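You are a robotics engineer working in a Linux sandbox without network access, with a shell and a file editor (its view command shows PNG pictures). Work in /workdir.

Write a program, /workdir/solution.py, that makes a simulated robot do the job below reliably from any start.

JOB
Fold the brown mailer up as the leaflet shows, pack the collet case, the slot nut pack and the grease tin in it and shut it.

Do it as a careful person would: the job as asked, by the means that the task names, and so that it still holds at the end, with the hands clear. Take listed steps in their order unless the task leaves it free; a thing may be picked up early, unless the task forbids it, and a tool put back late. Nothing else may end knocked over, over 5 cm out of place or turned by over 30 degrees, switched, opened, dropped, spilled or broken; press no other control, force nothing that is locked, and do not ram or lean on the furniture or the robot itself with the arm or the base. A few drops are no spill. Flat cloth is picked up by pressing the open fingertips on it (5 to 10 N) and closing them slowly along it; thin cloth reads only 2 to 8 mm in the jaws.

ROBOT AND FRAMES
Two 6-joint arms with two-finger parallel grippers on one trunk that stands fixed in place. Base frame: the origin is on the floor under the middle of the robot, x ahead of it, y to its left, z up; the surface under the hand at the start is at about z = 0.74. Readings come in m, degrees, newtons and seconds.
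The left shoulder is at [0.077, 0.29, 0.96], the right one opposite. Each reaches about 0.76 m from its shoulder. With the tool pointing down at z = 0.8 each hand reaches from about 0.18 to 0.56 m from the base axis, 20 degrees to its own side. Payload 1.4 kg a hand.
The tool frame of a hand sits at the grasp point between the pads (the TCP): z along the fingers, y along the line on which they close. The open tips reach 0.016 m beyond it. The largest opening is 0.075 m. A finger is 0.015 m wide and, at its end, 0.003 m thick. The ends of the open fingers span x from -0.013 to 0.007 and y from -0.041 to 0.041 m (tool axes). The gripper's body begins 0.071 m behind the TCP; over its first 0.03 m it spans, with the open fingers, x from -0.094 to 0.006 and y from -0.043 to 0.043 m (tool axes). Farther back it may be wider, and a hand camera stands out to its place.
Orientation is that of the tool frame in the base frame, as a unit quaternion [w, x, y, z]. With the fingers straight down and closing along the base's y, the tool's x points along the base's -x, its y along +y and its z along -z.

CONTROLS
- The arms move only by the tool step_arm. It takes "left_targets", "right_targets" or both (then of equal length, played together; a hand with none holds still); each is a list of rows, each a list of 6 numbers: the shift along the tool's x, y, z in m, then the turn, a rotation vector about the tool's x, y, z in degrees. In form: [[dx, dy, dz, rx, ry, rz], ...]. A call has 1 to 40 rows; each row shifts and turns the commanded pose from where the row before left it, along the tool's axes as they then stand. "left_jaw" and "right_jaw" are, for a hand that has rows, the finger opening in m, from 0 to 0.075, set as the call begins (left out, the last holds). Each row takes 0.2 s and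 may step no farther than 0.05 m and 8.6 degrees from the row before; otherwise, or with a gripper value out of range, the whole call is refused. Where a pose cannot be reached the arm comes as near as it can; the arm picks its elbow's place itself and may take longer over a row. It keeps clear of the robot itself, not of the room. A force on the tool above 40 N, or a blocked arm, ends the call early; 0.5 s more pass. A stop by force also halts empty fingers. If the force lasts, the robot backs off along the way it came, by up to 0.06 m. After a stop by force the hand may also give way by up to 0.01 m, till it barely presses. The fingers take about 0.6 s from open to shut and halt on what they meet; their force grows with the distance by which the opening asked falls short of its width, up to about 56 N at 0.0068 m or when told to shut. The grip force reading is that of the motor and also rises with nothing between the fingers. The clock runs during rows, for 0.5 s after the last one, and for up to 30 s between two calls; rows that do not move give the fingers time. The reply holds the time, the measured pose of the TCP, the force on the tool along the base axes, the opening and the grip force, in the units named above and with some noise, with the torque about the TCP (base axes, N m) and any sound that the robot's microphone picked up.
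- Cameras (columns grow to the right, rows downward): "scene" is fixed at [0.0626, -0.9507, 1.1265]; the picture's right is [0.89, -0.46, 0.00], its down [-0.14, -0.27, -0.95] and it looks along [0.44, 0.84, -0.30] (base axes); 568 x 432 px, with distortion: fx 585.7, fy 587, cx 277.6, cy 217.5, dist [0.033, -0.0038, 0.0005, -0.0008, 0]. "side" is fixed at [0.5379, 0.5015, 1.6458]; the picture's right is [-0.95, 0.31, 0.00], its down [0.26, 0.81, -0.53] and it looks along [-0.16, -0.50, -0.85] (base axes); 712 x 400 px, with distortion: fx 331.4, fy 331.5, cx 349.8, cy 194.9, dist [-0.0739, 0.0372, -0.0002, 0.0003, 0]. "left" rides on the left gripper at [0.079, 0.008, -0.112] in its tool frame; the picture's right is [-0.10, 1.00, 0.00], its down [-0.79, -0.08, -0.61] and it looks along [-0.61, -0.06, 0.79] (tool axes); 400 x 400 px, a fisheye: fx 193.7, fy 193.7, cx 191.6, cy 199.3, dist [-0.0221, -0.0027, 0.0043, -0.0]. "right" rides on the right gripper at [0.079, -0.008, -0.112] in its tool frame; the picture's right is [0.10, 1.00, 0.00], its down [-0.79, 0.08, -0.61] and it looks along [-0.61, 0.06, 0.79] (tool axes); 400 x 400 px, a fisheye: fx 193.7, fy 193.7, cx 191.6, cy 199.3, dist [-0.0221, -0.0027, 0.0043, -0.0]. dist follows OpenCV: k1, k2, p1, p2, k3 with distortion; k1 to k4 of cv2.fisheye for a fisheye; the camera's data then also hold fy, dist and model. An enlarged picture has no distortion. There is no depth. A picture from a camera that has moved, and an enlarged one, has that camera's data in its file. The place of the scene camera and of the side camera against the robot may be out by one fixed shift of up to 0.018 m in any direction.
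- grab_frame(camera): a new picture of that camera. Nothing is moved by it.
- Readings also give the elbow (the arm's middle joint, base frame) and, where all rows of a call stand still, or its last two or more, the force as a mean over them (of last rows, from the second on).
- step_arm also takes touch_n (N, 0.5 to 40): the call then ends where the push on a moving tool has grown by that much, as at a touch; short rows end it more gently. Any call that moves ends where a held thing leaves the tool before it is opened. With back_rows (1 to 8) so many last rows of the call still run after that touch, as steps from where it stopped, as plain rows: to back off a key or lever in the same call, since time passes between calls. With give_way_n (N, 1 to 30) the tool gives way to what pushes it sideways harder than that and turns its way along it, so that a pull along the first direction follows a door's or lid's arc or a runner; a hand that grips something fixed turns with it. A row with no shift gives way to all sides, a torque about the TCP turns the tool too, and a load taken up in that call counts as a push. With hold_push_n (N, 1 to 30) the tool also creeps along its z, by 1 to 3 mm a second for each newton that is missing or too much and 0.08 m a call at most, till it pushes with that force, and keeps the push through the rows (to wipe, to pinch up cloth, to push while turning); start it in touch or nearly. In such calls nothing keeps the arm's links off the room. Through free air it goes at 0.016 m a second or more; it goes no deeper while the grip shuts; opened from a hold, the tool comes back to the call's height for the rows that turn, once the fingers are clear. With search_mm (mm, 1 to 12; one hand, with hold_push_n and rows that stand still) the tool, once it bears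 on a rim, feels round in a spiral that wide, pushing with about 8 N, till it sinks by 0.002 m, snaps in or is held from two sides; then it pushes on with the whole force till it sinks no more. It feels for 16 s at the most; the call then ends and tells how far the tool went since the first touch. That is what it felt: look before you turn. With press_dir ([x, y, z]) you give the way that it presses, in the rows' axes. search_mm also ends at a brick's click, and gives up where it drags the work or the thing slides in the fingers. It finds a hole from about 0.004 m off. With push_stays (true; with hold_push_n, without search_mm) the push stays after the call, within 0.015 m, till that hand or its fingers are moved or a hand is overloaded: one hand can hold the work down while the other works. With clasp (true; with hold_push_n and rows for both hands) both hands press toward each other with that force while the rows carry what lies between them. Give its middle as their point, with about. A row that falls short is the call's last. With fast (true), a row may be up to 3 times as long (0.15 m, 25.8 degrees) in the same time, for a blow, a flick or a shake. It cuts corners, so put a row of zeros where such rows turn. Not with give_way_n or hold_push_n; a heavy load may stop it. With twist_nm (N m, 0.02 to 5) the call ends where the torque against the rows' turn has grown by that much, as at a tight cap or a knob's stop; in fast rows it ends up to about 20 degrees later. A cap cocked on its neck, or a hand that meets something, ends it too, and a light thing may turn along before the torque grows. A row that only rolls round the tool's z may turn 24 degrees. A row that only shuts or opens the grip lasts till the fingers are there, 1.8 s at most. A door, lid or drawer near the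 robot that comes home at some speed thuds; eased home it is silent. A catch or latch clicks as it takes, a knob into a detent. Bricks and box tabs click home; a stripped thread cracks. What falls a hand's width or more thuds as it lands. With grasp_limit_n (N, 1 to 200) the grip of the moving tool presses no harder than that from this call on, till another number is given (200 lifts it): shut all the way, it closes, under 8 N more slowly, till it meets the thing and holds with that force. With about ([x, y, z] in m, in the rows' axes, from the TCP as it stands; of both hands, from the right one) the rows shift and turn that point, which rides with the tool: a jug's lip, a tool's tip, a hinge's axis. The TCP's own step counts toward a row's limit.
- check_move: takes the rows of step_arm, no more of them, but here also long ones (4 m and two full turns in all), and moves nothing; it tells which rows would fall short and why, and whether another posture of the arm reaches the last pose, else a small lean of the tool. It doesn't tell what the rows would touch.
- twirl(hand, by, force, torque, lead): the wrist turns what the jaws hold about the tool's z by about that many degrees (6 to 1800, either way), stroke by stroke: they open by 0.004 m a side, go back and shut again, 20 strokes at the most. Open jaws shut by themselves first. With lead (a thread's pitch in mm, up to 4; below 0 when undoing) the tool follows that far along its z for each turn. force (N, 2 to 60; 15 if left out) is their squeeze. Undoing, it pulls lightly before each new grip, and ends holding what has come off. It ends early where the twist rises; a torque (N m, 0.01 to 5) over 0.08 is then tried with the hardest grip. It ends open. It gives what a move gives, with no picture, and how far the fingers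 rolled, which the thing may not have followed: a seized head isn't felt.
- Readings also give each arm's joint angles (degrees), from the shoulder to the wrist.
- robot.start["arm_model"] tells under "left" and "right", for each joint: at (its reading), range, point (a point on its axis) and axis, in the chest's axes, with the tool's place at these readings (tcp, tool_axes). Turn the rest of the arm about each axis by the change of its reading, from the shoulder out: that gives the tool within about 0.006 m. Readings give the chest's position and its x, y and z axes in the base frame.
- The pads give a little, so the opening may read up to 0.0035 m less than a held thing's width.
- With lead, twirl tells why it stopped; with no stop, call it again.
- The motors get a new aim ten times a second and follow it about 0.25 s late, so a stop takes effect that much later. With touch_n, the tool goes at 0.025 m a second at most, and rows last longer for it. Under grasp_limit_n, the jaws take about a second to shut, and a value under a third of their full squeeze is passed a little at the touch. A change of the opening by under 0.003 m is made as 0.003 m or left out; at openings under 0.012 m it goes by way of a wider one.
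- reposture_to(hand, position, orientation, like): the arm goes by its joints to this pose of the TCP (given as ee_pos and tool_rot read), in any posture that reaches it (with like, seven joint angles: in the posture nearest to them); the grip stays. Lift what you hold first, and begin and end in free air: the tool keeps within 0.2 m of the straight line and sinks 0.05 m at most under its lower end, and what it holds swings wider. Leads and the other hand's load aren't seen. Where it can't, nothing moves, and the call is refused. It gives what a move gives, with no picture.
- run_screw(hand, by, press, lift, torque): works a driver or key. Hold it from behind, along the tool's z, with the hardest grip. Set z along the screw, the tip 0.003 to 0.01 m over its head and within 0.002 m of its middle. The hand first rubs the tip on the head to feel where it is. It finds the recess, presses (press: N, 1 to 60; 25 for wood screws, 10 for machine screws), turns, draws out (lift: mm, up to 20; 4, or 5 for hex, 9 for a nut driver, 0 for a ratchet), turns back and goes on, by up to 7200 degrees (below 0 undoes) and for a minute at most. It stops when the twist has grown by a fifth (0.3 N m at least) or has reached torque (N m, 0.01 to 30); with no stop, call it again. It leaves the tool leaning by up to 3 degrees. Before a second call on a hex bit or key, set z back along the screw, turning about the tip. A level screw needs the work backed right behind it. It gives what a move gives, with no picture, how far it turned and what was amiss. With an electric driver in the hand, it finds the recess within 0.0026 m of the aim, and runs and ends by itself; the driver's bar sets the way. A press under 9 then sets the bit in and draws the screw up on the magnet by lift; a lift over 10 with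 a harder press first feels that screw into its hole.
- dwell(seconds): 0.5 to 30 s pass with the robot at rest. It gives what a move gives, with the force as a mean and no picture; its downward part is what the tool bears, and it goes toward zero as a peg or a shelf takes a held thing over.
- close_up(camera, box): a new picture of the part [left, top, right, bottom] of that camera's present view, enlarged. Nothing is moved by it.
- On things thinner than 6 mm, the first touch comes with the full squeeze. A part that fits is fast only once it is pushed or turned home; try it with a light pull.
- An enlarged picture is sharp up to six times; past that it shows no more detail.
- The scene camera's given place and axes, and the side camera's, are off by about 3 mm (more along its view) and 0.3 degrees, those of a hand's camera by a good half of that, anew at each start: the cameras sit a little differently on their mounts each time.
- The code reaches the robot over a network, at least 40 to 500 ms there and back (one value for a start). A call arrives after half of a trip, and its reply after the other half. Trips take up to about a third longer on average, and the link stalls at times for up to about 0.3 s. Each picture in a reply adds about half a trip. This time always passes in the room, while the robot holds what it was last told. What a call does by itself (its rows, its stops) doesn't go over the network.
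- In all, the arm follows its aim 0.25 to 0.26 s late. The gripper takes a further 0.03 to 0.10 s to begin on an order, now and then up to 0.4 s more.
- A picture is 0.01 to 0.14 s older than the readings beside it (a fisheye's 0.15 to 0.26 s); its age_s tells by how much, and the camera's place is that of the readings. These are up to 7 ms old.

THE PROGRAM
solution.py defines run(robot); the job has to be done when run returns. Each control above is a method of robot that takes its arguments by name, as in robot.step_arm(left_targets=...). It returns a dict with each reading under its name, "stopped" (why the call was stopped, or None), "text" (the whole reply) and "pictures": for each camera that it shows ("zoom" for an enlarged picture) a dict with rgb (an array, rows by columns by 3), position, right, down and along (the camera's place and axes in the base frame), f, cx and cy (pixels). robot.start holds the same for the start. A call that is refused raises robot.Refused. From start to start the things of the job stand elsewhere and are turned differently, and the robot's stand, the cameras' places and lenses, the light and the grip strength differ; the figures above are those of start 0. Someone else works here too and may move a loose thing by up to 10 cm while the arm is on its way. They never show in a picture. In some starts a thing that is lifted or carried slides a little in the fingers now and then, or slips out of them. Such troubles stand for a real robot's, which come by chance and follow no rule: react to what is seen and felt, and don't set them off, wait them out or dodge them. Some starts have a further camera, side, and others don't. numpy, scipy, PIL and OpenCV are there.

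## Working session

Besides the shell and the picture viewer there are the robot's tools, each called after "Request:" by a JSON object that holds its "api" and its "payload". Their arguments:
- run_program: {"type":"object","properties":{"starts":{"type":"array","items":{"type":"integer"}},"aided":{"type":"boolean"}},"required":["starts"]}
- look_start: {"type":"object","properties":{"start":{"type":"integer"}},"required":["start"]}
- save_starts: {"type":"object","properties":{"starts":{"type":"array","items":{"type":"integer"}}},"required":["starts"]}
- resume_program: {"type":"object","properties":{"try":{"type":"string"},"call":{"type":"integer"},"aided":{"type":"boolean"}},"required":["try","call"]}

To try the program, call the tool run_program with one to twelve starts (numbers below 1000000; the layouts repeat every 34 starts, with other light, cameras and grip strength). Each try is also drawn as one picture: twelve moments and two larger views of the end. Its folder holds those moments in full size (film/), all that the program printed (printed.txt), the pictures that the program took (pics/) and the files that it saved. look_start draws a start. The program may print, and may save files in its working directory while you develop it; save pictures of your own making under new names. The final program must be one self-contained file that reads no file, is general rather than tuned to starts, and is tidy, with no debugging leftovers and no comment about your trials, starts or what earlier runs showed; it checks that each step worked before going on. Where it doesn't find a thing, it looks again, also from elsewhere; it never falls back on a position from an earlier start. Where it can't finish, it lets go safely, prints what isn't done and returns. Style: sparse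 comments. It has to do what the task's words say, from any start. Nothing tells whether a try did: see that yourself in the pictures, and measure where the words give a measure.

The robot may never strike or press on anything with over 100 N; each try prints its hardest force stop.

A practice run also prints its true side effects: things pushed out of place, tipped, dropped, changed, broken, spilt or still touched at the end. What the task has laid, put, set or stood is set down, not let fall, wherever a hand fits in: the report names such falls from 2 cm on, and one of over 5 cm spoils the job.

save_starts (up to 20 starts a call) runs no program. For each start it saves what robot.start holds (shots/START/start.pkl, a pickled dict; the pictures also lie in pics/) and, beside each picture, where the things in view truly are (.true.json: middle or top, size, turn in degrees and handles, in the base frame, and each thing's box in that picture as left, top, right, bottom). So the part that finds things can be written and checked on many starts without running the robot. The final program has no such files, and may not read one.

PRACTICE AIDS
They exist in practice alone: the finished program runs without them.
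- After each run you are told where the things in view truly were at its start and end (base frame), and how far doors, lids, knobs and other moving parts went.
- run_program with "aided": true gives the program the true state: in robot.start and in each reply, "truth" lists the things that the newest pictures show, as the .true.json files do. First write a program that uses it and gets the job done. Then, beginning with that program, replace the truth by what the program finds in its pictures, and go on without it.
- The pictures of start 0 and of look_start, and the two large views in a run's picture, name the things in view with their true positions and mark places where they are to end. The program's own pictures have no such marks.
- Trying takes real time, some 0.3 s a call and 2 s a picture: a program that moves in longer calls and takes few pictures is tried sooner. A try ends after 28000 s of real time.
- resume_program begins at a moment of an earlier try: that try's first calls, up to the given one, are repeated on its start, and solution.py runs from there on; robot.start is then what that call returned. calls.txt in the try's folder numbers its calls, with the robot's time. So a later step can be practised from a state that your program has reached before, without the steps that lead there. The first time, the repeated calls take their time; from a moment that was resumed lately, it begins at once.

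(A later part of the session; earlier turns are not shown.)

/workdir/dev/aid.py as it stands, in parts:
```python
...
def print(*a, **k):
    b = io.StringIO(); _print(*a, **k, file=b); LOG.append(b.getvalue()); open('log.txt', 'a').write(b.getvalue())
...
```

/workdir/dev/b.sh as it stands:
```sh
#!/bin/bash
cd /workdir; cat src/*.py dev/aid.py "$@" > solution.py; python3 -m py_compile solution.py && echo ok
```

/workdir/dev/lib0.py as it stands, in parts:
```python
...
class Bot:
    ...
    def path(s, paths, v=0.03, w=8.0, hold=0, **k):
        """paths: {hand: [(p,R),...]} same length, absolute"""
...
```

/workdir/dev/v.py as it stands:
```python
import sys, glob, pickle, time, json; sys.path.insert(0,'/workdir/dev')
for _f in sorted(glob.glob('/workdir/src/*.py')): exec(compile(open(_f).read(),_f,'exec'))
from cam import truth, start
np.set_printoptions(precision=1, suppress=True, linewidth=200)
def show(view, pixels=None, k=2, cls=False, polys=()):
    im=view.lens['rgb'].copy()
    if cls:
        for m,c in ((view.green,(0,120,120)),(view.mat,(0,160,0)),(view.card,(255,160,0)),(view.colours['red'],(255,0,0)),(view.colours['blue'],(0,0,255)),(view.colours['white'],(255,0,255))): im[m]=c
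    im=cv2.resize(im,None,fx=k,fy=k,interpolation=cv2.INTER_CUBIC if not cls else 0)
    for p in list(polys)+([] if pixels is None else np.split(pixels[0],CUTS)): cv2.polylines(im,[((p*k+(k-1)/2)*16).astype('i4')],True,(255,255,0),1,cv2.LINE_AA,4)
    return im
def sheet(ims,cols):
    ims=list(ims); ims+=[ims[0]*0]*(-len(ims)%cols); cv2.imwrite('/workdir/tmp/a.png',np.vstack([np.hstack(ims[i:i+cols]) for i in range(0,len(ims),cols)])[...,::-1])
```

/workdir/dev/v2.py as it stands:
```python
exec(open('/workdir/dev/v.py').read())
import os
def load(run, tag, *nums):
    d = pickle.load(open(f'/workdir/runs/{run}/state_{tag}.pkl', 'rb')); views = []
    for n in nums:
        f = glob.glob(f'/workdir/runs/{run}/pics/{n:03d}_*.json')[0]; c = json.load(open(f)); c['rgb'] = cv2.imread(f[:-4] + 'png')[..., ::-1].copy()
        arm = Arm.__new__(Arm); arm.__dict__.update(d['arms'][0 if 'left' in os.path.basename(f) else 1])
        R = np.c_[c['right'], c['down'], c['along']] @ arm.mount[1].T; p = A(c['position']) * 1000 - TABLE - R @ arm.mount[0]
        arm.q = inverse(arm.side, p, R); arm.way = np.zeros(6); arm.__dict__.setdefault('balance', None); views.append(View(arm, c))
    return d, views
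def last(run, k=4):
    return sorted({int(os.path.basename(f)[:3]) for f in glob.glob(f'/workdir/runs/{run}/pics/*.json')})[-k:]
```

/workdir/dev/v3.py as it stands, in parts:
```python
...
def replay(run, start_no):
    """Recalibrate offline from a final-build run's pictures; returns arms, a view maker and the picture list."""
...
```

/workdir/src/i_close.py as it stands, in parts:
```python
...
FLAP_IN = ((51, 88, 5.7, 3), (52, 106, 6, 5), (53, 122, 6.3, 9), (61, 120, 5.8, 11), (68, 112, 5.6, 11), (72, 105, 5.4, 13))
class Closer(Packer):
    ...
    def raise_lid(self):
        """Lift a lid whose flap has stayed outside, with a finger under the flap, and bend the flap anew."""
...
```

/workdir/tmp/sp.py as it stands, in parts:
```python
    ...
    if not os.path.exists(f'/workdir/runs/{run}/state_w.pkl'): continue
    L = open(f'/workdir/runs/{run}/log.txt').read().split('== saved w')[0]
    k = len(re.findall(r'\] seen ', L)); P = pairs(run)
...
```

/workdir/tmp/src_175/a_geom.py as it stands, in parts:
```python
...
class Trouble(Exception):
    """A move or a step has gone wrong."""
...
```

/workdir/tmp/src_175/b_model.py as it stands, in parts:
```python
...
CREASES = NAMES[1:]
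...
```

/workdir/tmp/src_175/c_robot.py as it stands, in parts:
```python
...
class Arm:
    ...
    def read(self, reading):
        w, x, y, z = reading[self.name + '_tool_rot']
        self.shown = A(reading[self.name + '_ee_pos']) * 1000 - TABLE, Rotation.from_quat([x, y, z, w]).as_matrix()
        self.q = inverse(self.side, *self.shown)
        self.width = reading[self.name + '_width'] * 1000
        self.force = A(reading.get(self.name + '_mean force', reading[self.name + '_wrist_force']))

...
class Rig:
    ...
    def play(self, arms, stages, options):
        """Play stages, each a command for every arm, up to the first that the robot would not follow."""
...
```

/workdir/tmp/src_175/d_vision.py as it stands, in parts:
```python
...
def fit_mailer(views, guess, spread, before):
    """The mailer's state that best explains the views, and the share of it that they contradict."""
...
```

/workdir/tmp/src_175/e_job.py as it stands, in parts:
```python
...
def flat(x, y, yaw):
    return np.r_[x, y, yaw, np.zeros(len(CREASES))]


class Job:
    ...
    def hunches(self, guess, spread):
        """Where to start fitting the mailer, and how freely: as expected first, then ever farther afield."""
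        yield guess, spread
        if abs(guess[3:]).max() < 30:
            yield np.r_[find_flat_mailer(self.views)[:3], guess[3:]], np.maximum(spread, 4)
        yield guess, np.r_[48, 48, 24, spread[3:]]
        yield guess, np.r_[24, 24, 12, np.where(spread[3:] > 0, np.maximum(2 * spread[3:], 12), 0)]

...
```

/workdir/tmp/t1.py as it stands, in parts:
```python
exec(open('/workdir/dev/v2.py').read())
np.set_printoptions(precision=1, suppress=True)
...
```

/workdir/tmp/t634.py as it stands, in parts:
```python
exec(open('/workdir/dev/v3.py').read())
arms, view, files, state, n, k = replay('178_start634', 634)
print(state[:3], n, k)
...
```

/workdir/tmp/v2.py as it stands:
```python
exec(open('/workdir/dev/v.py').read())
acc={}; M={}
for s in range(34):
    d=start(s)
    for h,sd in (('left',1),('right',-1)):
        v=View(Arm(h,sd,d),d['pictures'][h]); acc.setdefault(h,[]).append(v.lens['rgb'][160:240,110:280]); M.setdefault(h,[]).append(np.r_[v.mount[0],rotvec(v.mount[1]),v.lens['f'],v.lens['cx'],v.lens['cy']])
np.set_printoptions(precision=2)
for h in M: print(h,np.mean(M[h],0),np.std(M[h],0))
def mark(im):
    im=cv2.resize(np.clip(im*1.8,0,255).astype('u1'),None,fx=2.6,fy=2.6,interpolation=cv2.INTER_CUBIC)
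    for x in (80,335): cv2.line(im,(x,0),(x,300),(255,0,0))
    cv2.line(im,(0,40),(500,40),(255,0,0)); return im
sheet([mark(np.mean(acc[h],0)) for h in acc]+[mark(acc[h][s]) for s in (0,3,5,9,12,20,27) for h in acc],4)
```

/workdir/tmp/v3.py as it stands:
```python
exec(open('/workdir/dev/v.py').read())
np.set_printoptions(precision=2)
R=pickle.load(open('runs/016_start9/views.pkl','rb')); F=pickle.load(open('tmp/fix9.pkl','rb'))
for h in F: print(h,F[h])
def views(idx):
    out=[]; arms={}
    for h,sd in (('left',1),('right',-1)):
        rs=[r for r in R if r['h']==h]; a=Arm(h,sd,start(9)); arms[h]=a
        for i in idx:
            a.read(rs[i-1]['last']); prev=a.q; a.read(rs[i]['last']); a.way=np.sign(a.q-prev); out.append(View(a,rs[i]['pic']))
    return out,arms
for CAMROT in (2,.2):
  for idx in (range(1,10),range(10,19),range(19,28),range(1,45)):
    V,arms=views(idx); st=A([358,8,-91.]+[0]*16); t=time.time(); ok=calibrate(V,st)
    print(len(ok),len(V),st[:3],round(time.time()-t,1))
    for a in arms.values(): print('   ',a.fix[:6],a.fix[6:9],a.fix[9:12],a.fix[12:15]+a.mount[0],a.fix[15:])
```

```bash
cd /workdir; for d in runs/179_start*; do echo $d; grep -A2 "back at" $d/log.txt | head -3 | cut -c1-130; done
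cat > tmp/tmid.py <<'EOF'
exec(open('/workdir/dev/v3.py').read())
import sys
def st(x, y, yaw, **a):
    s = flat(x, y, yaw)
    for kk, v in a.items(): s[3 + CREASES.index(kk.replace('_', ' '))] = v
    return s
base = dict(front=89, back=90, front_earL=89, front_earR=89, back_earL=89, back_earR=89, outerL=89.5, outerR=89.5, topL=93, topR=93, innerL=86, innerR=86)
run = '178_start634'
arms, view, files, state, n, k = replay(run, 634)
before = st(400, 30, -90, **base)
for pair in ([f for f in files if os.path.basename(f)[:3] in ('881', '882')],):
    vs = [view(f) for f in pair]
    guess, spread = before.copy(), np.r_[8, 8, 4, np.full(len(CREASES), 2.)]
    for name, (a, d) in dict(lid=(90, 8), tuck=(90, 20), wingL=(90, 0), wingR=(90, 0)).items(): guess[3 + CREASES.index(name)], spread[3 + CREASES.index(name)] = a, d
    for start, doubt in Job.hunches(None, guess, spread):
        s, wrong = fit_mailer(vs, start, doubt, np.r_[start[:3], before[3:]])
        print('open box, shut expected:', round(wrong, 4), s[:3], {kk: round(v) for kk, v in zip(CREASES, s[3:]) if kk in ('lid', 'tuck', 'back', 'front')})
EOF
python3 tmp/tmid.py
```

```text
runs/179_start246
[216] back at [-114  -52   17] F [ 0 -2  5] w2.2 | 375,78 y-90.0 t0 front=85 feL=-1 feR=-1
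[228] out | 375,78 y-90.0 t0 front=81 feL=3
[232] seen [379.1  75.4 -90.3] err [ 4.1 -2.6 -0.3] 
runs/179_start266
[254] back at [-117  -47   17] F [ 2 -2  3] w2.0 | 394,34 y-91.9 t1 front=85 feL=-4 feR=-1 outerR=2
[266] out | 391,32 y-90.1 t0 front=82 feL=1
[270] seen [387.4  31.8 -90.6] err [-3.6 -0.2 -0.4] 
runs/179_start282
[224] back at [-116  -50   18] F [ 1 -2  3] w2.3 | 390,39 y-88.4 t0 front=85 feL=-2 feR=-1
[236] out | 388,38 y-87.2 t0 front=80 feL=2
[240] seen [385.   40.9 -86.4] err [-3.   2.9  0.9] 
runs/179_start631
[119] back at [-117  -50   17] F [ 1 -2  4] w2.1 | 393,36 y-91.0 t1 front=85 feL=-3 feR=-1
[131] out | 391,35 y-90.0 t0 front=82 feL=1
[135] seen [388.2  34.6 -89.7] err [-2.8 -0.4  0.3] 
runs/179_start632
[162] back at [-117  -49   16] F [ 2 -3  3] w2.0 | 396,38 y-90.0 t1 front=86 feL=-3 feR=-1
[174] out | 395,37 y-89.0 t0 front=81 feL=2
[178] seen [387.8  34.3 -89.5] err [-7.2 -2.7 -0.4] 
runs/179_start645
[192] back at [-116  -51   16] F [ 2 -2  3] w2.2 | 389,27 y-90.5 t0 front=86 feL=-2 feR=-1
[204] out | 388,26 y-89.4 t0 front=83 feL=2
[208] seen [390.9  34.1 -88.4] err [2.9 8.1 1. ] 
open box, shut expected: 0.0395 [391.3  35.5 -90.6] {'front': 89, 'back': 87, 'lid': 1, 'tuck': 12}
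open box, shut expected: 0.0395 [391.3  35.5 -90.6] {'front': 89, 'back': 87, 'lid': 0, 'tuck': 13}
open box, shut expected: 0.0605 [391.3  35.6 -90.6] {'front': 89, 'back': 39, 'lid': 70, 'tuck': -6}
```

```bash
cd /workdir && cat > dev/x10.py <<'EOF'
import os
_tell = tell
def run(robot):
    global tell
    n = int(re.findall(r'\d+', os.getcwd())[-1]); armed = [{634: '(90, 16)', 600: '53 122', 566: 'unshim2', 626: '53 122', 625: '68 112'}.get(n)]
    def tell(job, tag='', *a, **k):
        _tell(job, tag, *a, **k)
        if tag == armed[0]: armed[0] = None; raise Trouble('injected')
    ph = Closer.press_home
    def press(self, share):
        if armed[0] == 'unshim2': armed[0] = None; raise Trouble('injected')
        ph(self, share)
    Closer.press_home = press
    play(robot)
EOF
dev/b.sh dev/x10.py
```

```text
ok
```

Request:
{"api": "run_program", "payload": {"starts": [634,600,566,625], "aided": true}}

```text
start 634: the program ran to its end; ended at 1162 s after 902 calls; force stops 0; side effects: none; picture: runs/180_start634/film.png
truly, at the start (base frame, m): brown mailer middle [0.352, 0.064, 0.741], turned -93.0 degrees; collet case middle [0.297, -0.332, 0.75], turned 36.0 degrees; brown mailer inside top [0.356, 0.064, 0.743], turned -93.0 degrees; slot nut pack middle [0.28, -0.157, 0.751], turned -6.0 degrees; grease tin middle [0.47, 0.344, 0.749], turned 100.0 degrees; brown mailer right inner wall middle [0.344, -0.115, 0.741], turned to 0.0 degrees (shut 90.0, open 0.0); brown mailer right wall top middle [0.345, -0.085, 0.741], turned to 0.0 degrees (shut 90.0, open 0.0); brown mailer right outer wall middle [0.347, -0.055, 0.741], turned to -0.0 degrees (shut 90.0, open 0.0); brown mailer right front ear middle [0.268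, -0.045, 0.741], turned to -0.0 degrees (shut 90.0, open 0.0); brown mailer left front ear middle [0.278, 0.181, 0.741], turned to -0.0 degrees (shut 90.0, open 0.0); brown mailer right back ear middle [0.426, -0.052, 0.741], turned to 0.0 degrees (shut 90.0, open 0.0); brown mailer left outer wall middle [0.357, 0.184, 0.741], turned to -0.0 degrees (shut 90.0, open 0.0); brown mailer left wall top middle [0.358, 0.214, 0.741], turned to 0.0 degrees (shut 90.0, open 0.0); brown mailer left inner wall middle [0.36, 0.243, 0.741], turned to 0.0 degrees (shut 90.0, open 0.0); brown mailer front wall middle [0.272, 0.068, 0.741], turned to 0.0 degrees (shut 90.0, open 0.0); brown mailer left back ear middle [0.436, 0.174, 0.741], turned to 0.0 degrees (shut 90.0, open 0.0)
truly, at the end (base frame, m): brown mailer middle [0.401, 0.028, 0.741], turned -90.0 degrees; collet case middle [0.396, -0.025, 0.753], turned 0.0 degrees; slot nut pack middle [0.396, 0.08, 0.754], turned 0.0 degrees; grease tin middle [0.391, 0.029, 0.752], turned 100.0 degrees; leaflet middle [0.52, -0.312, 0.873], turned -111.0 degrees; brown mailer left wall top middle [0.401, 0.119, 0.794], turned to 93.4 degrees (shut 90.0, open 0.0); brown mailer left front ear middle [0.37, 0.118, 0.767], turned to 89.5 degrees (shut 90.0, open 0.0); brown mailer left outer wall middle [0.401, 0.122, 0.768], turned to 89.5 degrees (shut 90.0, open 0.0); brown mailer left lid wing middle [0.401, 0.111, 0.773], turned to 88.8 degrees (shut 90.0, open 0.0); brown mailer left inner wall middle [0.401, 0.115, 0.768], turned to 85.8 degrees (shut 90.0, open 0.0); brown mailer left back ear middle [0.431, 0.118, 0.766], turned to 89.5 degrees (shut 90.0, open 0.0); brown mailer right wall top middle [0.401, -0.062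, 0.794], turned to 93.2 degrees (shut 90.0, open 0.0); brown mailer right outer wall middle [0.401, -0.065, 0.768], turned to 89.5 degrees (shut 90.0, open 0.0); brown mailer right inner wall middle [0.401, -0.058, 0.768], turned to 86.0 degrees (shut 90.0, open 0.0); brown mailer right lid wing middle [0.402, -0.054, 0.773], turned to 88.8 degrees (shut 90.0, open 0.0); brown mailer lid middle [0.402, 0.028, 0.792], turned to 91.5 degrees (shut 90.0, open 0.0)
truly, parts that move: brown mailer right inner wall turns from 90 (shut) to 0 (open) degrees: 0 at the start, -0.2 to 114.6 on the way, 86 at the end; brown mailer right wall top turns from 90 (shut) to 0 (open) degrees: 0 at the start, -0.2 to 94.9 on the way, 93.2 at the end; brown mailer right outer wall turns from 90 (shut) to 0 (open) degrees: -0 at the start, -0.1 to 90.5 on the way, 89.5 at the end; brown mailer right front ear turns from 90 (shut) to 0 (open) degrees: -0 at the start, -9.8 to 142.7 on the way, 89.5 at the end; brown mailer left front ear turns from 90 (shut) to 0 (open) degrees: -0 at the start, -5.6 to 148.6 on the way, 89.5 at the end; brown mailer right back ear turns from 90 (shut) to 0 (open) degrees: 0 at the start, -1.2 to 131.7 on the way, 89.5 at the end; brown mailer left outer wall turns from 90 (shut) to 0 (open) degrees: -0 at the start, -1.4 to 90.7 on the way, 89.5 at the end; brown mailer left wall top turns from 90 (shut) to 0 (open) degrees: 0 at the start, -0.2 to 98.8 on the way, 93.4 at the end
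shutting the lid: injected
[894] seen [397.7  35.  -89.6] err [-3.3  7.   0.4] lid=91/84 topL=93/79 innerL=86/100 topR=93/78 innerR=86/100
== saved z at call 894 t=1153

start 600: the program ran to its end; ended at 1356 s after 1093 calls; force stops 0; side effects: none; picture: runs/180_start600/film.png
truly, at the start (base frame, m): brown mailer middle [0.352, 0.064, 0.741], turned -93.0 degrees; collet case middle [0.297, -0.332, 0.75], turned 36.0 degrees; brown mailer inside top [0.356, 0.064, 0.743], turned -93.0 degrees; slot nut pack middle [0.28, -0.158, 0.751], turned -6.0 degrees; grease tin middle [0.47, 0.343, 0.749], turned 100.0 degrees; brown mailer right inner wall middle [0.344, -0.115, 0.741], turned to 0.0 degrees (shut 90.0, open 0.0); brown mailer right wall top middle [0.345, -0.085, 0.741], turned to 0.0 degrees (shut 90.0, open 0.0); brown mailer right outer wall middle [0.347, -0.056, 0.741], turned to -0.0 degrees (shut 90.0, open 0.0); brown mailer right front ear middle [0.268, -0.046, 0.741], turned to -0.0 degrees (shut 90.0, open 0.0); brown mailer right back ear middle [0.426, -0.053, 0.741], turned to 0.0 degrees (shut 90.0, open 0.0); brown mailer front wall middle [0.272, 0.068, 0.741], turned to 0.0 degrees (shut 90.0, open 0.0); brown mailer left front ear middle [0.278, 0.181, 0.741], turned to -0.0 degrees (shut 90.0, open 0.0); brown mailer right lid wing middle [0.508, -0.044, 0.741], turned to 0.0 degrees (shut 90.0, open 0.0); brown mailer left outer wall middle [0.357, 0.184, 0.741], turned to -0.0 degrees (shut 90.0, open 0.0); leaflet middle [0.52, -0.313, 0.873], turned -111.0 degrees; brown mailer back wall middle [0.432, 0.061, 0.741], turned to -0.0 degrees (shut 90.0, open 0.0)
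truly, at the end (base frame, m): brown mailer middle [0.413, 0.033, 0.741], turned -92.0 degrees; collet case middle [0.413, -0.022, 0.753], turned 6.0 degrees; brown mailer inside top [0.417, 0.033, 0.743], turned -92.0 degrees; slot nut pack middle [0.407, 0.089, 0.754], turned -2.0 degrees; grease tin middle [0.407, 0.038, 0.752], turned 96.0 degrees; brown mailer left lid wing middle [0.439, 0.129, 0.839], turned to 38.4 degrees (shut 90.0, open 0.0); brown mailer right lid wing middle [0.432, -0.064, 0.839], turned to 41.1 degrees (shut 90.0, open 0.0); leaflet middle [0.52, -0.313, 0.873], turned -111.0 degrees; brown mailer left wall top middle [0.416, 0.123, 0.794], turned to 94.1 degrees (shut 90.0, open 0.0); brown mailer right wall top middle [0.409, -0.057, 0.794], turned to 93.0 degrees (shut 90.0, open 0.0); brown mailer left back ear middle [0.447, 0.122, 0.767], turned to 89.5 degrees (shut 90.0, open 0.0); brown mailer left outer wall middle [0.416, 0.127, 0.768], turned to 89.5 degrees (shut 90.0, open 0.0); brown mailer left inner wall middle [0.416, 0.12, 0.768], turned to 85.1 degrees (shut 90.0, open 0.0); brown mailer tuck flap middle [0.404, 0.034, 0.888], turned to 75.0 degrees (shut 90.0, open 0.0); brown mailer right outer wall middle [0.409, -0.06, 0.768], turned to 89.5 degrees (shut 90.0, open 0.0); brown mailer right inner wall middle [0.41, -0.053, 0.768], turned to 86.2 degrees (shut 90.0, open 0.0)
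truly, parts that move: brown mailer right inner wall turns from 90 (shut) to 0 (open) degrees: 0 at the start, -0.2 to 112.6 on the way, 86.2 at the end; brown mailer right wall top turns from 90 (shut) to 0 (open) degrees: 0 at the start, -0.2 to 95 on the way, 93 at the end; brown mailer right outer wall turns from 90 (shut) to 0 (open) degrees: -0 at the start, -0 to 90.5 on the way, 89.5 at the end; brown mailer right front ear turns from 90 (shut) to 0 (open) degrees: -0 at the start, -9.8 to 144.3 on the way, 89.5 at the end; brown mailer right back ear turns from 90 (shut) to 0 (open) degrees: 0 at the start, -1.1 to 133.1 on the way, 89.5 at the end; brown mailer front wall turns from 90 (shut) to 0 (open) degrees: 0 at the start, -0.1 to 139.4 on the way, 89.8 at the end; brown mailer left front ear turns from 90 (shut) to 0 (open) degrees: -0 at the start, -5.7 to 143.2 on the way, 89.5 at the end; brown mailer right lid wing turns from 90 (shut) to 0 (open) degrees: 0 at the start, 0 to 90.1 on the way, 41.1 at the end
[1093] seen [409.4  39.7 -91.8] err [-3.6  6.7  0.4] tuck=75/47 beL=90/86 wingL=38/28 topL=94/81 innerL=85/99 beR=90/83 wingR=41/48 topR=93/80
FAILED Trouble('shutting the lid failed') [('shut', 2065), ('attempt', 1034)]
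[1093]  | 413,33 y-92.1 t0 lid=24 wingR=41

start 566: the program ran to its end; ended at 1535 s after 1398 calls; force stops 0; side effects: none; picture: runs/180_start566/film.png
truly, at the start (base frame, m): brown mailer middle [0.352, 0.064, 0.741], turned -93.0 degrees; collet case middle [0.297, -0.332, 0.75], turned 36.0 degrees; brown mailer inside top [0.356, 0.064, 0.743], turned -93.0 degrees; slot nut pack middle [0.28, -0.158, 0.751], turned -6.0 degrees; grease tin middle [0.47, 0.343, 0.749], turned 100.0 degrees; brown mailer left front ear middle [0.278, 0.181, 0.741], turned to -0.0 degrees (shut 90.0, open 0.0); brown mailer front wall middle [0.272, 0.068, 0.741], turned to 0.0 degrees (shut 90.0, open 0.0); brown mailer left outer wall middle [0.357, 0.184, 0.741], turned to -0.0 degrees (shut 90.0, open 0.0); brown mailer left wall top middle [0.359, 0.214, 0.741], turned to 0.0 degrees (shut 90.0, open 0.0); brown mailer right front ear middle [0.268, -0.046, 0.741], turned to -0.0 degrees (shut 90.0, open 0.0); brown mailer left inner wall middle [0.36, 0.243, 0.741], turned to 0.0 degrees (shut 90.0, open 0.0); brown mailer left back ear middle [0.436, 0.174, 0.741], turned to 0.0 degrees (shut 90.0, open 0.0); brown mailer back wall middle [0.432, 0.061, 0.741], turned to -0.0 degrees (shut 90.0, open 0.0); brown mailer right wall top middle [0.345, -0.085, 0.741], turned to 0.0 degrees (shut 90.0, open 0.0); brown mailer right inner wall middle [0.344, -0.115, 0.741], turned to 0.0 degrees (shut 90.0, open 0.0); brown mailer right outer wall middle [0.347, -0.056, 0.741], turned to -0.0 degrees (shut 90.0, open 0.0)
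truly, at the end (base frame, m): brown mailer middle [0.461, 0.037, 0.741], turned -141.0 degrees; collet case middle [0.42, -0.002, 0.753], turned -57.0 degrees; brown mailer inside top [0.463, 0.034, 0.743], turned -141.0 degrees; slot nut pack middle [0.49, 0.079, 0.754], turned -52.0 degrees; grease tin middle [0.438, 0.051, 0.752], turned 55.0 degrees; leaflet middle [0.52, -0.313, 0.873], turned -111.0 degrees; brown mailer right lid wing middle [0.407, -0.049, 0.845], turned to 41.9 degrees (shut 90.0, open 0.0); brown mailer left lid wing middle [0.553, 0.073, 0.844], turned to 52.6 degrees (shut 90.0, open 0.0); brown mailer tuck flap middle [0.473, 0.023, 0.912], turned to 38.9 degrees (shut 90.0, open 0.0); brown mailer left wall top middle [0.531, 0.094, 0.794], turned to 92.7 degrees (shut 90.0, open 0.0); brown mailer lid middle [0.49, 0.002, 0.846], turned to 11.2 degrees (shut 90.0, open 0.0); brown mailer left front ear middle [0.511, 0.118, 0.767], turned to 89.5 degrees (shut 90.0, open 0.0); brown mailer left outer wall middle [0.533, 0.096, 0.768], turned to 89.5 degrees (shut 90.0, open 0.0); brown mailer right back ear middle [0.411, -0.044, 0.767], turned to 89.5 degrees (shut 90.0, open 0.0); brown mailer left inner wall middle [0.528, 0.092, 0.768], turned to 86.6 degrees (shut 90.0, open 0.0); brown mailer right wall top middle [0.391, -0.02, 0.794], turned to 91.3 degrees (shut 90.0, open 0.0)
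truly, parts that move: brown mailer left front ear turns from 90 (shut) to 0 (open) degrees: -0 at the start, -6.1 to 145.5 on the way, 89.5 at the end; brown mailer front wall turns from 90 (shut) to 0 (open) degrees: 0 at the start, 0 to 139.2 on the way, 89.8 at the end; brown mailer left outer wall turns from 90 (shut) to 0 (open) degrees: -0 at the start, -3.4 to 90.6 on the way, 89.5 at the end; brown mailer left wall top turns from 90 (shut) to 0 (open) degrees: 0 at the start, -0.5 to 99.4 on the way, 92.7 at the end; brown mailer right front ear turns from 90 (shut) to 0 (open) degrees: -0 at the start, -9.4 to 144.3 on the way, 89.5 at the end; brown mailer left inner wall turns from 90 (shut) to 0 (open) degrees: 0 at the start, -0.3 to 109.6 on the way, 86.6 at the end; brown mailer left back ear turns from 90 (shut) to 0 (open) degrees: 0 at the start, -3.2 to 130.5 on the way, 89.5 at the end; brown mailer back wall turns from 90 (shut) to 0 (open) degrees: -0 at the start, -0 to 91.5 on the way, 89.1 at the end
[1398] seen [ 456.3   43.  -140.1] err [-4.7  6.   0.8] front=90/86 feL=90/84 wingL=53/25 topL=93/57 innerL=87/113 beR=90/79 topR=91/32
FAILED Trouble('shutting the lid failed') [('shut', 2065), ('attempt', 1034)]
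[1398]  | 461,37 y-140.9 t0

start 625: the program ran to its end; ended at 1397 s after 1171 calls; force stops 0; side effects: none; picture: runs/180_start625/film.png
truly, at the start (base frame, m): brown mailer middle [0.42, 0.181, 0.741], turned -179.0 degrees; collet case middle [0.329, -0.203, 0.75], turned 24.0 degrees; brown mailer inside top [0.42, 0.177, 0.743], turned -179.0 degrees; slot nut pack middle [0.561, -0.13, 0.751], turned 49.0 degrees; grease tin middle [0.273, 0.359, 0.749], turned -20.0 degrees; brown mailer right lid wing middle [0.321, 0.019, 0.741], turned to 0.0 degrees (shut 90.0, open 0.0); brown mailer right front ear middle [0.306, 0.259, 0.741], turned to -0.0 degrees (shut 90.0, open 0.0); brown mailer right outer wall middle [0.3, 0.18, 0.741], turned to -0.0 degrees (shut 90.0, open 0.0); brown mailer right wall top middle [0.27, 0.179, 0.741], turned to 0.0 degrees (shut 90.0, open 0.0); brown mailer front wall middle [0.419, 0.262, 0.741], turned to 0.0 degrees (shut 90.0, open 0.0); brown mailer right back ear middle [0.308, 0.1, 0.741], turned to 0.0 degrees (shut 90.0, open 0.0); brown mailer right inner wall middle [0.241, 0.179, 0.741], turned to 0.0 degrees (shut 90.0, open 0.0); brown mailer tuck flap middle [0.424, -0.053, 0.741], turned to -0.0 degrees (shut 90.0, open 0.0); brown mailer lid middle [0.423, 0.022, 0.741], turned to -0.0 degrees (shut 90.0, open 0.0); brown mailer back wall middle [0.421, 0.101, 0.741], turned to -0.0 degrees (shut 90.0, open 0.0); brown mailer left front ear middle [0.532, 0.262, 0.741], turned to -0.0 degrees (shut 90.0, open 0.0)
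truly, at the end (base frame, m): brown mailer middle [0.418, 0.012, 0.741], turned -86.0 degrees; collet case middle [0.415, -0.046, 0.753], turned 6.0 degrees; brown mailer inside top [0.422, 0.012, 0.743], turned -86.0 degrees; slot nut pack middle [0.404, 0.064, 0.754], turned -180.0 degrees; grease tin middle [0.404, 0.01, 0.752], turned -92.0 degrees; brown mailer right lid wing middle [0.453, -0.082, 0.842], turned to 42.1 degrees (shut 90.0, open 0.0); brown mailer left lid wing middle [0.436, 0.107, 0.842], turned to 51.7 degrees (shut 90.0, open 0.0); brown mailer right wall top middle [0.425, -0.078, 0.794], turned to 92.8 degrees (shut 90.0, open 0.0); brown mailer left wall top middle [0.411, 0.102, 0.794], turned to 93.4 degrees (shut 90.0, open 0.0); brown mailer right outer wall middle [0.425, -0.082, 0.768], turned to 89.5 degrees (shut 90.0, open 0.0); brown mailer tuck flap middle [0.421, 0.012, 0.894], turned to 76.3 degrees (shut 90.0, open 0.0); brown mailer right inner wall middle [0.425, -0.075, 0.768], turned to 86.5 degrees (shut 90.0, open 0.0); brown mailer right front ear middle [0.395, -0.081, 0.767], turned to 89.5 degrees (shut 90.0, open 0.0); brown mailer right back ear middle [0.456, -0.076, 0.767], turned to 89.5 degrees (shut 90.0, open 0.0); brown mailer left back ear middle [0.442, 0.104, 0.767], turned to 89.5 degrees (shut 90.0, open 0.0); brown mailer left outer wall middle [0.411, 0.105, 0.768], turned to 89.5 degrees (shut 90.0, open 0.0)
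truly, parts that move: brown mailer right lid wing turns from 90 (shut) to 0 (open) degrees: 0 at the start, -0.4 to 91.4 on the way, 42.1 at the end; brown mailer right front ear turns from 90 (shut) to 0 (open) degrees: -0 at the start, -9.4 to 139.9 on the way, 89.5 at the end; brown mailer right outer wall turns from 90 (shut) to 0 (open) degrees: -0 at the start, -0.3 to 90.7 on the way, 89.5 at the end; brown mailer right wall top turns from 90 (shut) to 0 (open) degrees: 0 at the start, -0.2 to 95 on the way, 92.8 at the end; brown mailer front wall turns from 90 (shut) to 0 (open) degrees: 0 at the start, 0 to 139.2 on the way, 89.6 at the end; brown mailer right back ear turns from 90 (shut) to 0 (open) degrees: 0 at the start, -1.2 to 132.9 on the way, 89.5 at the end; brown mailer right inner wall turns from 90 (shut) to 0 (open) degrees: 0 at the start, -0.1 to 112.6 on the way, 86.5 at the end; brown mailer tuck flap turns from 90 (shut) to 0 (open) degrees: -0 at the start, -0 to 139.4 on the way, 76.3 at the end
[1171] seen [417.3  23.7 -83. ] err [-0.7 11.7  2.7] tuck=76/35 beL=90/82 topL=93/53 feR=90/82 beR=90/86 wingR=42/58 topR=93/66 innerR=86/106
FAILED Trouble('shutting the lid failed') [('shut', 2065), ('attempt', 1034)]
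[1171]  | 418,12 y-85.7 t0
```

```bash
cd /workdir; grep -h "shutting the lid:" runs/1[3-7]*/log.txt runs/1[3-7]*/printed.txt | cut -c1-90 | sort | uniq -c; for s in 600; do echo == $s; sed -n '/saved p/,$p' runs/180_start$s/log.txt | sed -n '8,75p' | cut -c1-170; done
```

```text
      8 shutting the lid: a pose is out of reach
      2 shutting the lid: stopped in row 2 (right hand): the force on the tool passed its limit at
      1 shutting the lid: stopped in row 3 (right hand): the force on the tool passed its limit at
      1 shutting the lid: stopped in row 4 (right hand): the arm was blocked (hand on something ou
      1 shutting the lid: stopped in row 4 (right hand): the force on the tool passed its limit at
      1 shutting the lid: the left arm cannot reach
      1 shutting the lid: the mailer does not look as it should
== 600
[881] unshim at [-38 -53  90] F [-1  2 -3] w0.0 | 404,30 y-90.0 t0 lid=52 tuck=83 wingL=88 wingR=88
[887] 51 88 at [-37 -52  87] F [ 0  3 -3] w0.0 | 404,30 y-90.0 t0 lid=54 tuck=87
[889] 52 106 at [-38 -40  83] F [ 1  6 -1] w0.0 | 404,30 y-90.0 t0 tuck=111
[891] 53 122 at [-38 -27  83] F [0 6 0] w0.0 | 404,30 y-90.0 t0 tuck=134
shutting the lid: injected
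[909] seen [373.4  34.8 -86.2] err [-2.6  5.8  0.1] wingL=86/90 topL=94/81 innerL=86/99 wingR=86/90 topR=94/80 innerR=86/99
[915] clasped at [-96   3  15] F [ 7  3 -3] w0.0 | 376,29 y-86.3 t0 lid=30 wingL=81
[915] clasped at [-95   1  17] F [ 6  2 -1] w0.0 | 376,29 y-86.3 t0 
[919] carried | 389,29 y-88.2 t0 wingR=81
[923] seen [386.   36.7 -87.9] err [-3.   7.7  0.3] wingL=81/90 topL=94/81 innerL=86/99 wingR=81/90 topR=94/80 innerR=86/99
[931] raised at [-35 -26 132] F [1 0 3] w0.0 | 390,29 y-88.5 t2 lid=22 tuck=57 wingL=52 wingR=52
[933] off at [-132  -57   62] F [-1  1  0] w0.0 | 392,28 y-90.0 t0 back=89 lid=28 topL=95
[939] bent at [-39 -17  95] F [ 1  1 -1] w0.0 | 392,28 y-90.0 t0 tuck=59
[942] bent at [-39 -54  95] F [-1 -2  2] w0.0 | 392,28 y-90.0 t0 
[950] 51 88 at [-43 -51  87] F [ 1  1 -1] w0.0 | 392,28 y-90.0 t0 wingR=50
[952] 52 106 at [-37 -35  91] F [ 1  0 -1] w0.0 | 392,28 y-90.0 t0 wingL=50 wingR=49
[954] 53 122 at [-34 -18  99] F [0 1 0] w0.0 | 391,28 y-90.0 t0 back=91 wingL=48 wingR=47
[956] 61 120 at [-34 -22  85] F [ 1  1 -1] w0.0 | 391,28 y-90.0 t0 tuck=61 wingL=45 wingR=44
[958] 68 112 at [-35 -30  74] F [ 0  0 -1] w0.0 | 391,28 y-90.0 t0 lid=29 wingL=43 wingR=42
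[960] 72 105 at [-35 -35  64] F [-1  0 -1] w0.0 | 391,28 y-90.0 t0 
[962] off at [31 41 70] F [ 0 -5 -8] w0.0 | 391,28 y-89.5 t0 wingL=39 wingR=39
[964] (80, 13) at [26 47 60] F [-1 -4 -6] w0.0 | 391,28 y-89.5 t0 lid=31
[966] (90, 16) at [22 53 49] F [  0  -2 -14] w0.0 | 391,28 y-89.5 t0 
[968] (90, 26) at [-8 41  0] F [ -3  -7 -12] w0.0 | 368,24 y-90.4 t0 
[971] off | 353,27 y-91.2 t0 lid=29 wingL=41 wingR=41
[975] fit 0.011 | 388,54 y-120.1 t0 back=89 lid=24 tuck=71
[975] seen [ 384.9   60.3 -119.2] err [-3.1  6.3  0.9] wingL=42/90 topL=94/81 innerL=85/99 wingR=42/90
[983] clasped at [-95   0  12] F [5 0 2] w0.0 | 388,53 y-119.9 t0 
[983] clasped at [-96   4  17] F [ 8  0 -2] w0.0 | 388,53 y-119.9 t0 
[987] carried | 391,27 y-93.4 t0 back=90 lid=26 wingR=43
[991] seen [392.3  30.5 -95.6] err [-2.7  5.5  0.2] wingL=47/89 topL=94/81 innerL=85/99 wingR=43/90 topR=93/80 innerR=86/99
[997] clasped at [-95   1  14] F [ 5  0 -2] w0.0 | 395,24 y-95.8 t0 lid=24
[997] clasped at [-96   1  17] F [ 7  0 -1] w0.0 | 395,24 y-95.8 t0 
[1001] carried | 393,27 y-92.1 t0 wingL=47
[1005] seen [390.7  32.9 -92.2] err [-2.3  5.9 -0.1] wingL=47/89 topL=94/81 innerL=85/99 beR=90/86 wingR=43/90 topR=93/80 innerR=86/99
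[1025] pinched at [-86   0 110] F [0 0 1] w0.0 | 396,27 y-91.8 t0 tuck=75
[1025] pinched at [-91  -2 106] F [0 0 0] w0.0 | 396,27 y-91.8 t0 
[1027] over at [-89  15 119] F [ 2  0 -2] w0.0 | 396,27 y-92.1 t0 lid=19 tuck=78 wingL=39
shutting the lid: the card is not between the fingers
[1049] seen [400.1  35.9 -90.4] err [-2.9  5.9  0.2] lid=24/31 wingL=39/75 topL=94/81 innerL=85/99 beR=90/84 wingR=41/90 topR=93/80 innerR=86/99
[1069] pinched at [-88  -6 103] F [ 0  1 -1] w0.0 | 403,30 y-90.6 t0 lid=24 wingR=41
[1069] pinched at [-89  -7 101] F [ 0  0 -1] w0.0 | 403,30 y-90.6 t0 
[1071] over at [-90  14 120] F [ 3  2 -2] w0.0 | 403,30 y-90.9 t0 lid=18 tuck=75 wingR=38
shutting the lid: the card is not between the fingers
[1093] seen [409.4  39.7 -91.8] err [-3.6  6.7  0.4] tuck=75/47 beL=90/86 wingL=38/28 topL=94/81 innerL=85/99 beR=90/83 wingR=41/48 topR=93/80
FAILED Trouble('shutting the lid failed') [('shut', 2065), ('attempt', 1034)]
[1093]  | 413,33 y-92.1 t0 lid=24 wingR=41
```

```bash
cd /workdir && for f in $(grep -l "shutting the lid:" runs/1[3-7]*/log.txt runs/1[3-7]*/printed.txt); do echo "$f | $(grep -B1 -m1 'shutting the lid:' $f | cut -c1-60 | tr '\n' '|') | $(grep -c 'saved z\|packed and shut' $f)"; done; ls -d runs/1[3-7]*/ | wc -l; sed -n '/saved p/,$p' runs/180_start566/log.txt | sed -n '8,34p' | cut -c1-170;  sed -n '/saved p/,$p' runs/180_start625/log.txt | sed -n '12,26p' | cut -c1-170
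```

```text
runs/139_start206/log.txt |   [565] stopped: stopped in row 4 (right hand): the force on|shutting the lid: stopped in row 4 (right hand): the force o| | 0
runs/139_start226/log.txt |   [537] stopped: stopped in row 4 (right hand): the arm was |shutting the lid: stopped in row 4 (right hand): the arm was| | 0
runs/151_start269/log.txt |   [574] text: left hand short: row 4 (row 4: the arm would m|shutting the lid: a pose is out of reach| | 0
runs/158_start373/log.txt |   [760] text: left hand would fall short: row 22 (row 22: th|shutting the lid: a pose is out of reach| | 1
runs/160_start378/log.txt |   [1070] near left sphere 13 -20|shutting the lid: the left arm cannot reach| | 0
runs/161_start378/log.txt |   [862] text: left hand would fall short: row 4, 5 (row 4: j|shutting the lid: a pose is out of reach| | 1
runs/166_start408/log.txt |   [852] stopped: stopped in row 2 (right hand): the force on|shutting the lid: stopped in row 2 (right hand): the force o| | 1
runs/166_start408/printed.txt | shutting the lid: stopped in row 2 (right hand): the force o| | 1
runs/178_start634/printed.txt | picking up the collet case: a pose is out of reach|shutting the lid: stopped in row 3 (right hand): the force o| | 0
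221
[1132] unshim at [-38 -54  93] F [-1  2 -3] w0.0 | 398,28 y-89.4 t0 lid=52 tuck=82 wingL=88 wingR=88
shutting the lid: injected
[1150] seen [398.4  34.6 -90.2] err [-3.6  6.6  0.1] wingL=76/90 topL=93/80 innerL=86/100 wingR=76/90 topR=93/79 innerR=86/100
[1174] pinched at [-89  -4 107] F [ 2 -1  0] w2.2 | 403,29 y-90.3 t0 tuck=43 wingL=80 wingR=80
[1174] pinched at [-87  -3 108] F [1 0 0] w2.2 | 403,29 y-90.3 t0 
[1176] over at [-84  18 123] F [ 3 -2  0] w1.9 | 402,30 y-91.2 t0 back=89 lid=2 wingL=90 wingR=89
[1178] tipped at [-82 -16  90] F [ 0  0 -2] w1.9 | 403,30 y-90.9 t0 lid=37 wingR=90
[1195] off at [-38 -43 156] F [-1 -2  0] w0.0 | 406,30 y-90.5 t0 lid=30 wingL=80 wingR=80
[1207] shim at [-86 -39  57] F [ 1  1 -7] w0.0 | 406,30 y-90.5 t0 lid=28 tuck=48 wingL=78 wingR=79
[1221] unshim at [-49 -55  84] F [ 0  0 -2] w0.0 | 406,30 y-90.5 t0 lid=17 tuck=47 wingL=53 wingR=53
  [1222] near right sphere 13 -1
[1227] 51 88 at [-47 -50  85] F [0 0 0] w0.0 | 401,30 y-88.8 t0 back=91 lid=26
[1229] 52 106 at [-40 -29  95] F [0 1 0] w0.0 | 400,30 y-88.8 t0 
[1231] 53 122 at [-37 -12 101] F [ 1  2 -1] w0.0 | 375,28 y-88.2 t0 lid=18 tuck=38
[1233] 61 120 at [-37  -9  99] F [ 2  2 -2] w0.0 | 371,27 y-86.9 t0 lid=15 tuck=47
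[1235] 68 112 at [-36 -16  88] F [ 1  2 -3] w0.0 | 371,27 y-86.9 t0 lid=16 tuck=59
[1237] 72 105 at [-36 -22  78] F [ 1  1 -3] w0.0 | 371,27 y-86.9 t0 lid=18 tuck=67
[1239] off at [18 14 50] F [-1 -5 -8] w0.0 | 371,27 y-86.9 t0 tuck=47
[1241] (80, 13) at [18 17 50] F [  0  -2 -11] w0.0 | 371,27 y-86.9 t0 
[1243] (90, 16) at [18 17 49] F [  2  -1 -20] w0.0 | 371,27 y-86.9 t0 
[1245] (90, 26) at [-9 15 -4] F [ -1  -3 -14] w0.0 | 358,25 y-90.0 t0 lid=25
[1248] off | 358,25 y-90.0 t0 lid=18
[1252] seen [ 385.9   75.2 -110.8] err [-4.1  6.2  0.7] tuck=37/41 wingL=42/90 topL=93/80 innerL=86/100 wingR=52/90
[1260] clasped at [-96  -1  12] F [5 0 1] w0.0 | 390,69 y-111.3 t0 back=89 lid=12
[1260] clasped at [-95   5  19] F [ 7  0 -2] w0.0 | 390,69 y-111.3 t0 
[1264] carried | 394,30 y-93.4 t0 lid=14 wingL=42
[1268] fit 0.017 | 396,28 y-94.9 t0 lid=12 tuck=37 wingL=45
[955] 61 120 at [-40 -27  76] F [ 1  2 -1] w0.0 | 399,23 y-92.5 t0 tuck=139
[957] 68 112 at [-38 -32  66] F [ 1  2 -1] w0.0 | 399,23 y-92.5 t0 lid=58 tuck=135
shutting the lid: injected
[975] seen [389.6  33.7 -88.4] err [-1.4 12.7  2.2] topL=94/77 innerL=86/100 topR=93/80 innerR=86/99
[981] raised at [-32 -51 108] F [ 1 -1  2] w0.0 | 392,20 y-91.5 t0 lid=32 tuck=63 wingL=81 wingR=81
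[983] off at [-133  -56   62] F [ 0 -1 -1] w0.0 | 392,20 y-91.5 t0 lid=49 wingL=87 wingR=87
[989] bent at [-42 -18  92] F [2 0 0] w0.0 | 393,20 y-91.8 t0 lid=28 tuck=79 wingL=77 wingR=77
[992] bent at [-38 -53  96] F [ 0 -1  1] w0.0 | 393,20 y-91.8 t0 
[1000] 51 88 at [-45 -50  86] F [-1  0 -1] w0.0 | 391,20 y-91.2 t0 
[1002] 52 106 at [-42 -33  89] F [ 1  1 -1] w0.0 | 388,20 y-91.2 t0 
[1004] 53 122 at [-40 -23  90] F [ 2  2 -1] w0.0 | 388,20 y-90.6 t0 tuck=82
[1006] 61 120 at [-37 -23  83] F [ 2  1 -2] w0.0 | 384,20 y-90.5 t0 tuck=81
[1008] 68 112 at [-35 -29  72] F [ 0  0 -2] w0.0 | 377,20 y-90.0 t0 tuck=78
[1010] 72 105 at [-36 -35  62] F [ 0 -1 -1] w0.0 | 377,20 y-90.0 t0 
[1012] off at [23 32 59] F [-1 -4 -4] w0.0 | 377,20 y-89.5 t0 
```

```bash
cd /workdir
cat > tmp/twing.py <<'EOF'
exec(open('/workdir/dev/v2.py').read())
for run in ('180_start600', '180_start566', '180_start625'):
    log = open(f'/workdir/runs/{run}/log.txt').read().split('injected')[1]
    seen = [l for l in log.split('\n') if '] seen' in l]
    fs = sorted((int(os.path.basename(f).split('_')[0]), f) for f in glob.glob(f'/workdir/runs/{run}/pics/*.json') if '.true' not in f)
    d = pickle.load(open(f'/workdir/runs/{run}/state_p.pkl', 'rb'))
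    n0 = None; pairs = [(a, b) for (a, fa), (b, fb) in zip(fs, fs[1:]) if b == a + 1 and 'left' in fa and 'right' in fb][-len(seen) - 1:]
    print(run, len(seen))
    for (a, b) in pairs:
        d, vs = load(run, 'p', a, b)
        tj = glob.glob(f'/workdir/runs/{run}/pics/{a:03d}_*true.json'); before = d['rest']['state'].copy(); tr = ''
        guess, spread = before.copy(), np.r_[40, 40, 24, np.full(len(CREASES), 2.)]
        for name, (an, dd) in dict(lid=(90, 8), tuck=(90, 20), wingL=(90, 0), wingR=(90, 0)).items(): guess[3 + CREASES.index(name)], spread[3 + CREASES.index(name)] = an, dd
        s, w = fit_mailer(vs, guess, spread, before); A1 = dict(zip(CREASES, s[3:]))
        guess, spread = s.copy(), np.r_[8, 8, 4, np.full(len(CREASES), 2.)]
        for name, (an, dd) in dict(lid=(A1['lid'], 7), tuck=(A1['tuck'], 15), wingL=(85, 20), wingR=(85, 20)).items(): guess[3 + CREASES.index(name)], spread[3 + CREASES.index(name)] = an, dd
        s2, w2 = fit_mailer(vs, guess, spread, s); A2 = dict(zip(CREASES, s2[3:]))
        print(a, s[:3].round(), f'{w:.3f}', *(f'{A1[k]:.0f}' for k in ('lid', 'tuck')), '->', f'{w2:.3f}', *(f'{k}={A2[k]:.0f}' for k in ('lid', 'tuck', 'wingL', 'wingR')))
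    for l in seen: print('   ', re.sub(r' (top|inner|be|fe)[LR]=\S+| err \[.*?\]', '', l))
EOF
python3 tmp/twing.py
```

```text
180_start600 7
878 [394.  35. -91.] 0.040 2 14 -> 0.010 lid=4 tuck=3 wingL=6 wingR=79
965 [374.  35. -86.] 0.000 41 74 -> 0.000 lid=41 tuck=74 wingL=72 wingR=62
979 [387.  35. -88.] 0.000 30 75 -> 0.000 lid=30 tuck=75 wingL=68 wingR=73
1032 [ 385.   59. -119.] 0.016 26 -34 -> 0.007 lid=25 tuck=-36 wingL=74 wingR=41
1049 [392.  30. -96.] 0.000 25 70 -> 0.000 lid=25 tuck=70 wingL=42 wingR=83
1063 [391.  33. -92.] 0.000 26 71 -> 0.000 lid=25 tuck=71 wingL=54 wingR=78
1108 [400.  36. -90.] 0.000 24 75 -> 0.000 lid=24 tuck=75 wingL=51 wingR=81
1152 [409.  39. -92.] 0.000 24 75 -> 0.000 lid=24 tuck=75 wingL=53 wingR=85
    [909] seen [373.4  34.8 -86.2] wingL=86/90 wingR=86/90
    [923] seen [386.   36.7 -87.9] wingL=81/90 wingR=81/90
    [975] seen [ 384.9   60.3 -119.2] wingL=42/90 wingR=42/90
    [991] seen [392.3  30.5 -95.6] wingL=47/89 wingR=43/90
    [1005] seen [390.7  32.9 -92.2] wingL=47/89 wingR=43/90
    [1049] seen [400.1  35.9 -90.4] lid=24/31 wingL=39/75 wingR=41/90
    [1093] seen [409.4  39.7 -91.8] tuck=75/47 wingL=38/28 wingR=41/48
180_start566 8
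1124 [390.  34. -90.] 0.034 4 7 -> 0.009 lid=5 tuck=0 wingL=7 wingR=80
1209 [399.  35. -91.] 0.000 27 39 -> 0.000 lid=26 tuck=38 wingL=73 wingR=85
1313 [ 387.   74. -111.] 0.005 11 41 -> 0.001 lid=13 tuck=40 wingL=76 wingR=53
1329 [393.  33. -95.] 0.017 12 38 -> 0.000 lid=11 tuck=38 wingL=47 wingR=51
1345 [394.  33. -95.] 0.024 13 139 -> 0.001 lid=11 tuck=38 wingL=48 wingR=52
1392 [ 422.   44. -108.] 0.002 10 45 -> 0.000 lid=10 tuck=43 wingL=66 wingR=55
1408 [398.  35. -95.] 0.019 13 40 -> 0.002 lid=11 tuck=40 wingL=41 wingR=52
1424 [397.  33. -95.] 0.019 12 40 -> 0.007 lid=13 tuck=40 wingL=17 wingR=52
1461 [ 457.   43. -140.] 0.003 13 39 -> 0.001 lid=13 tuck=39 wingL=53 wingR=43
    [1150] seen [398.4  34.6 -90.2] wingL=76/90 wingR=76/90
    [1252] seen [ 385.9   75.2 -110.8] tuck=37/41 wingL=42/90 wingR=52/90
    [1268] seen [392.7  33.4 -94.5] wingL=45/74
    [1284] seen [393.5  33.  -94.8] wingL=46/74
    [1330] seen [ 421.1   43.9 -108.1] tuck=39/-0 wingL=42/53 wingR=53/57
    [1346] seen [397.7  34.9 -95. ] tuck=39/-0 wingL=42/54
    [1362] seen [396.6  31.7 -95. ] tuck=39/5 wingL=44/56
    [1398] seen [ 456.3   43.  -140.1] front=90/86 wingL=53/25
180_start625 7
1084 [ 414.   49. -115.] 0.012 31 74 -> 0.010 lid=31 tuck=74 wingL=101 wingR=122
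1100 [395.  32. -95.] 0.001 28 75 -> 0.002 lid=27 tuck=75 wingL=49 wingR=53
1115 [392.  34. -92.] 0.002 27 74 -> 0.002 lid=27 tuck=74 wingL=50 wingR=58
1165 [410.  34. -92.] 0.002 30 75 -> 0.003 lid=30 tuck=75 wingL=47 wingR=55
1180 [393.  34. -89.] 0.001 29 76 -> 0.001 lid=29 tuck=76 wingL=51 wingR=58
1224 [418.  23. -83.] 0.005 16 78 -> 0.004 lid=16 tuck=79 wingL=114 wingR=67
1228 [417.  26. -83.] 0.013 16 79 -> 0.012 lid=16 tuck=82 wingL=114 wingR=89
1232 [416.  21. -83.] 0.020 14 80 -> 0.012 lid=13 tuck=80 wingL=48 wingR=89
    [975] seen [389.6  33.7 -88.4]
    [1025] seen [ 413.1   50.7 -115.7] wingL=52/90 outerL=90/93 wingR=53/90
    [1041] seen [394.9  32.4 -94.7] wingL=52/90 outerL=90/95 wingR=52/90
    [1055] seen [391.7  34.1 -92.2] wingL=52/89 outerL=90/96 wingR=52/89
    [1105] seen [410.5  34.5 -92.6] wingL=41/60 outerL=90/95 wingR=42/75
    [1119] seen [392.4  34.2 -89.5] wingL=42/60 outerL=90/95 wingR=42/75
    [1171] seen [417.3  23.7 -83. ] tuck=76/35 wingR=42/58
```

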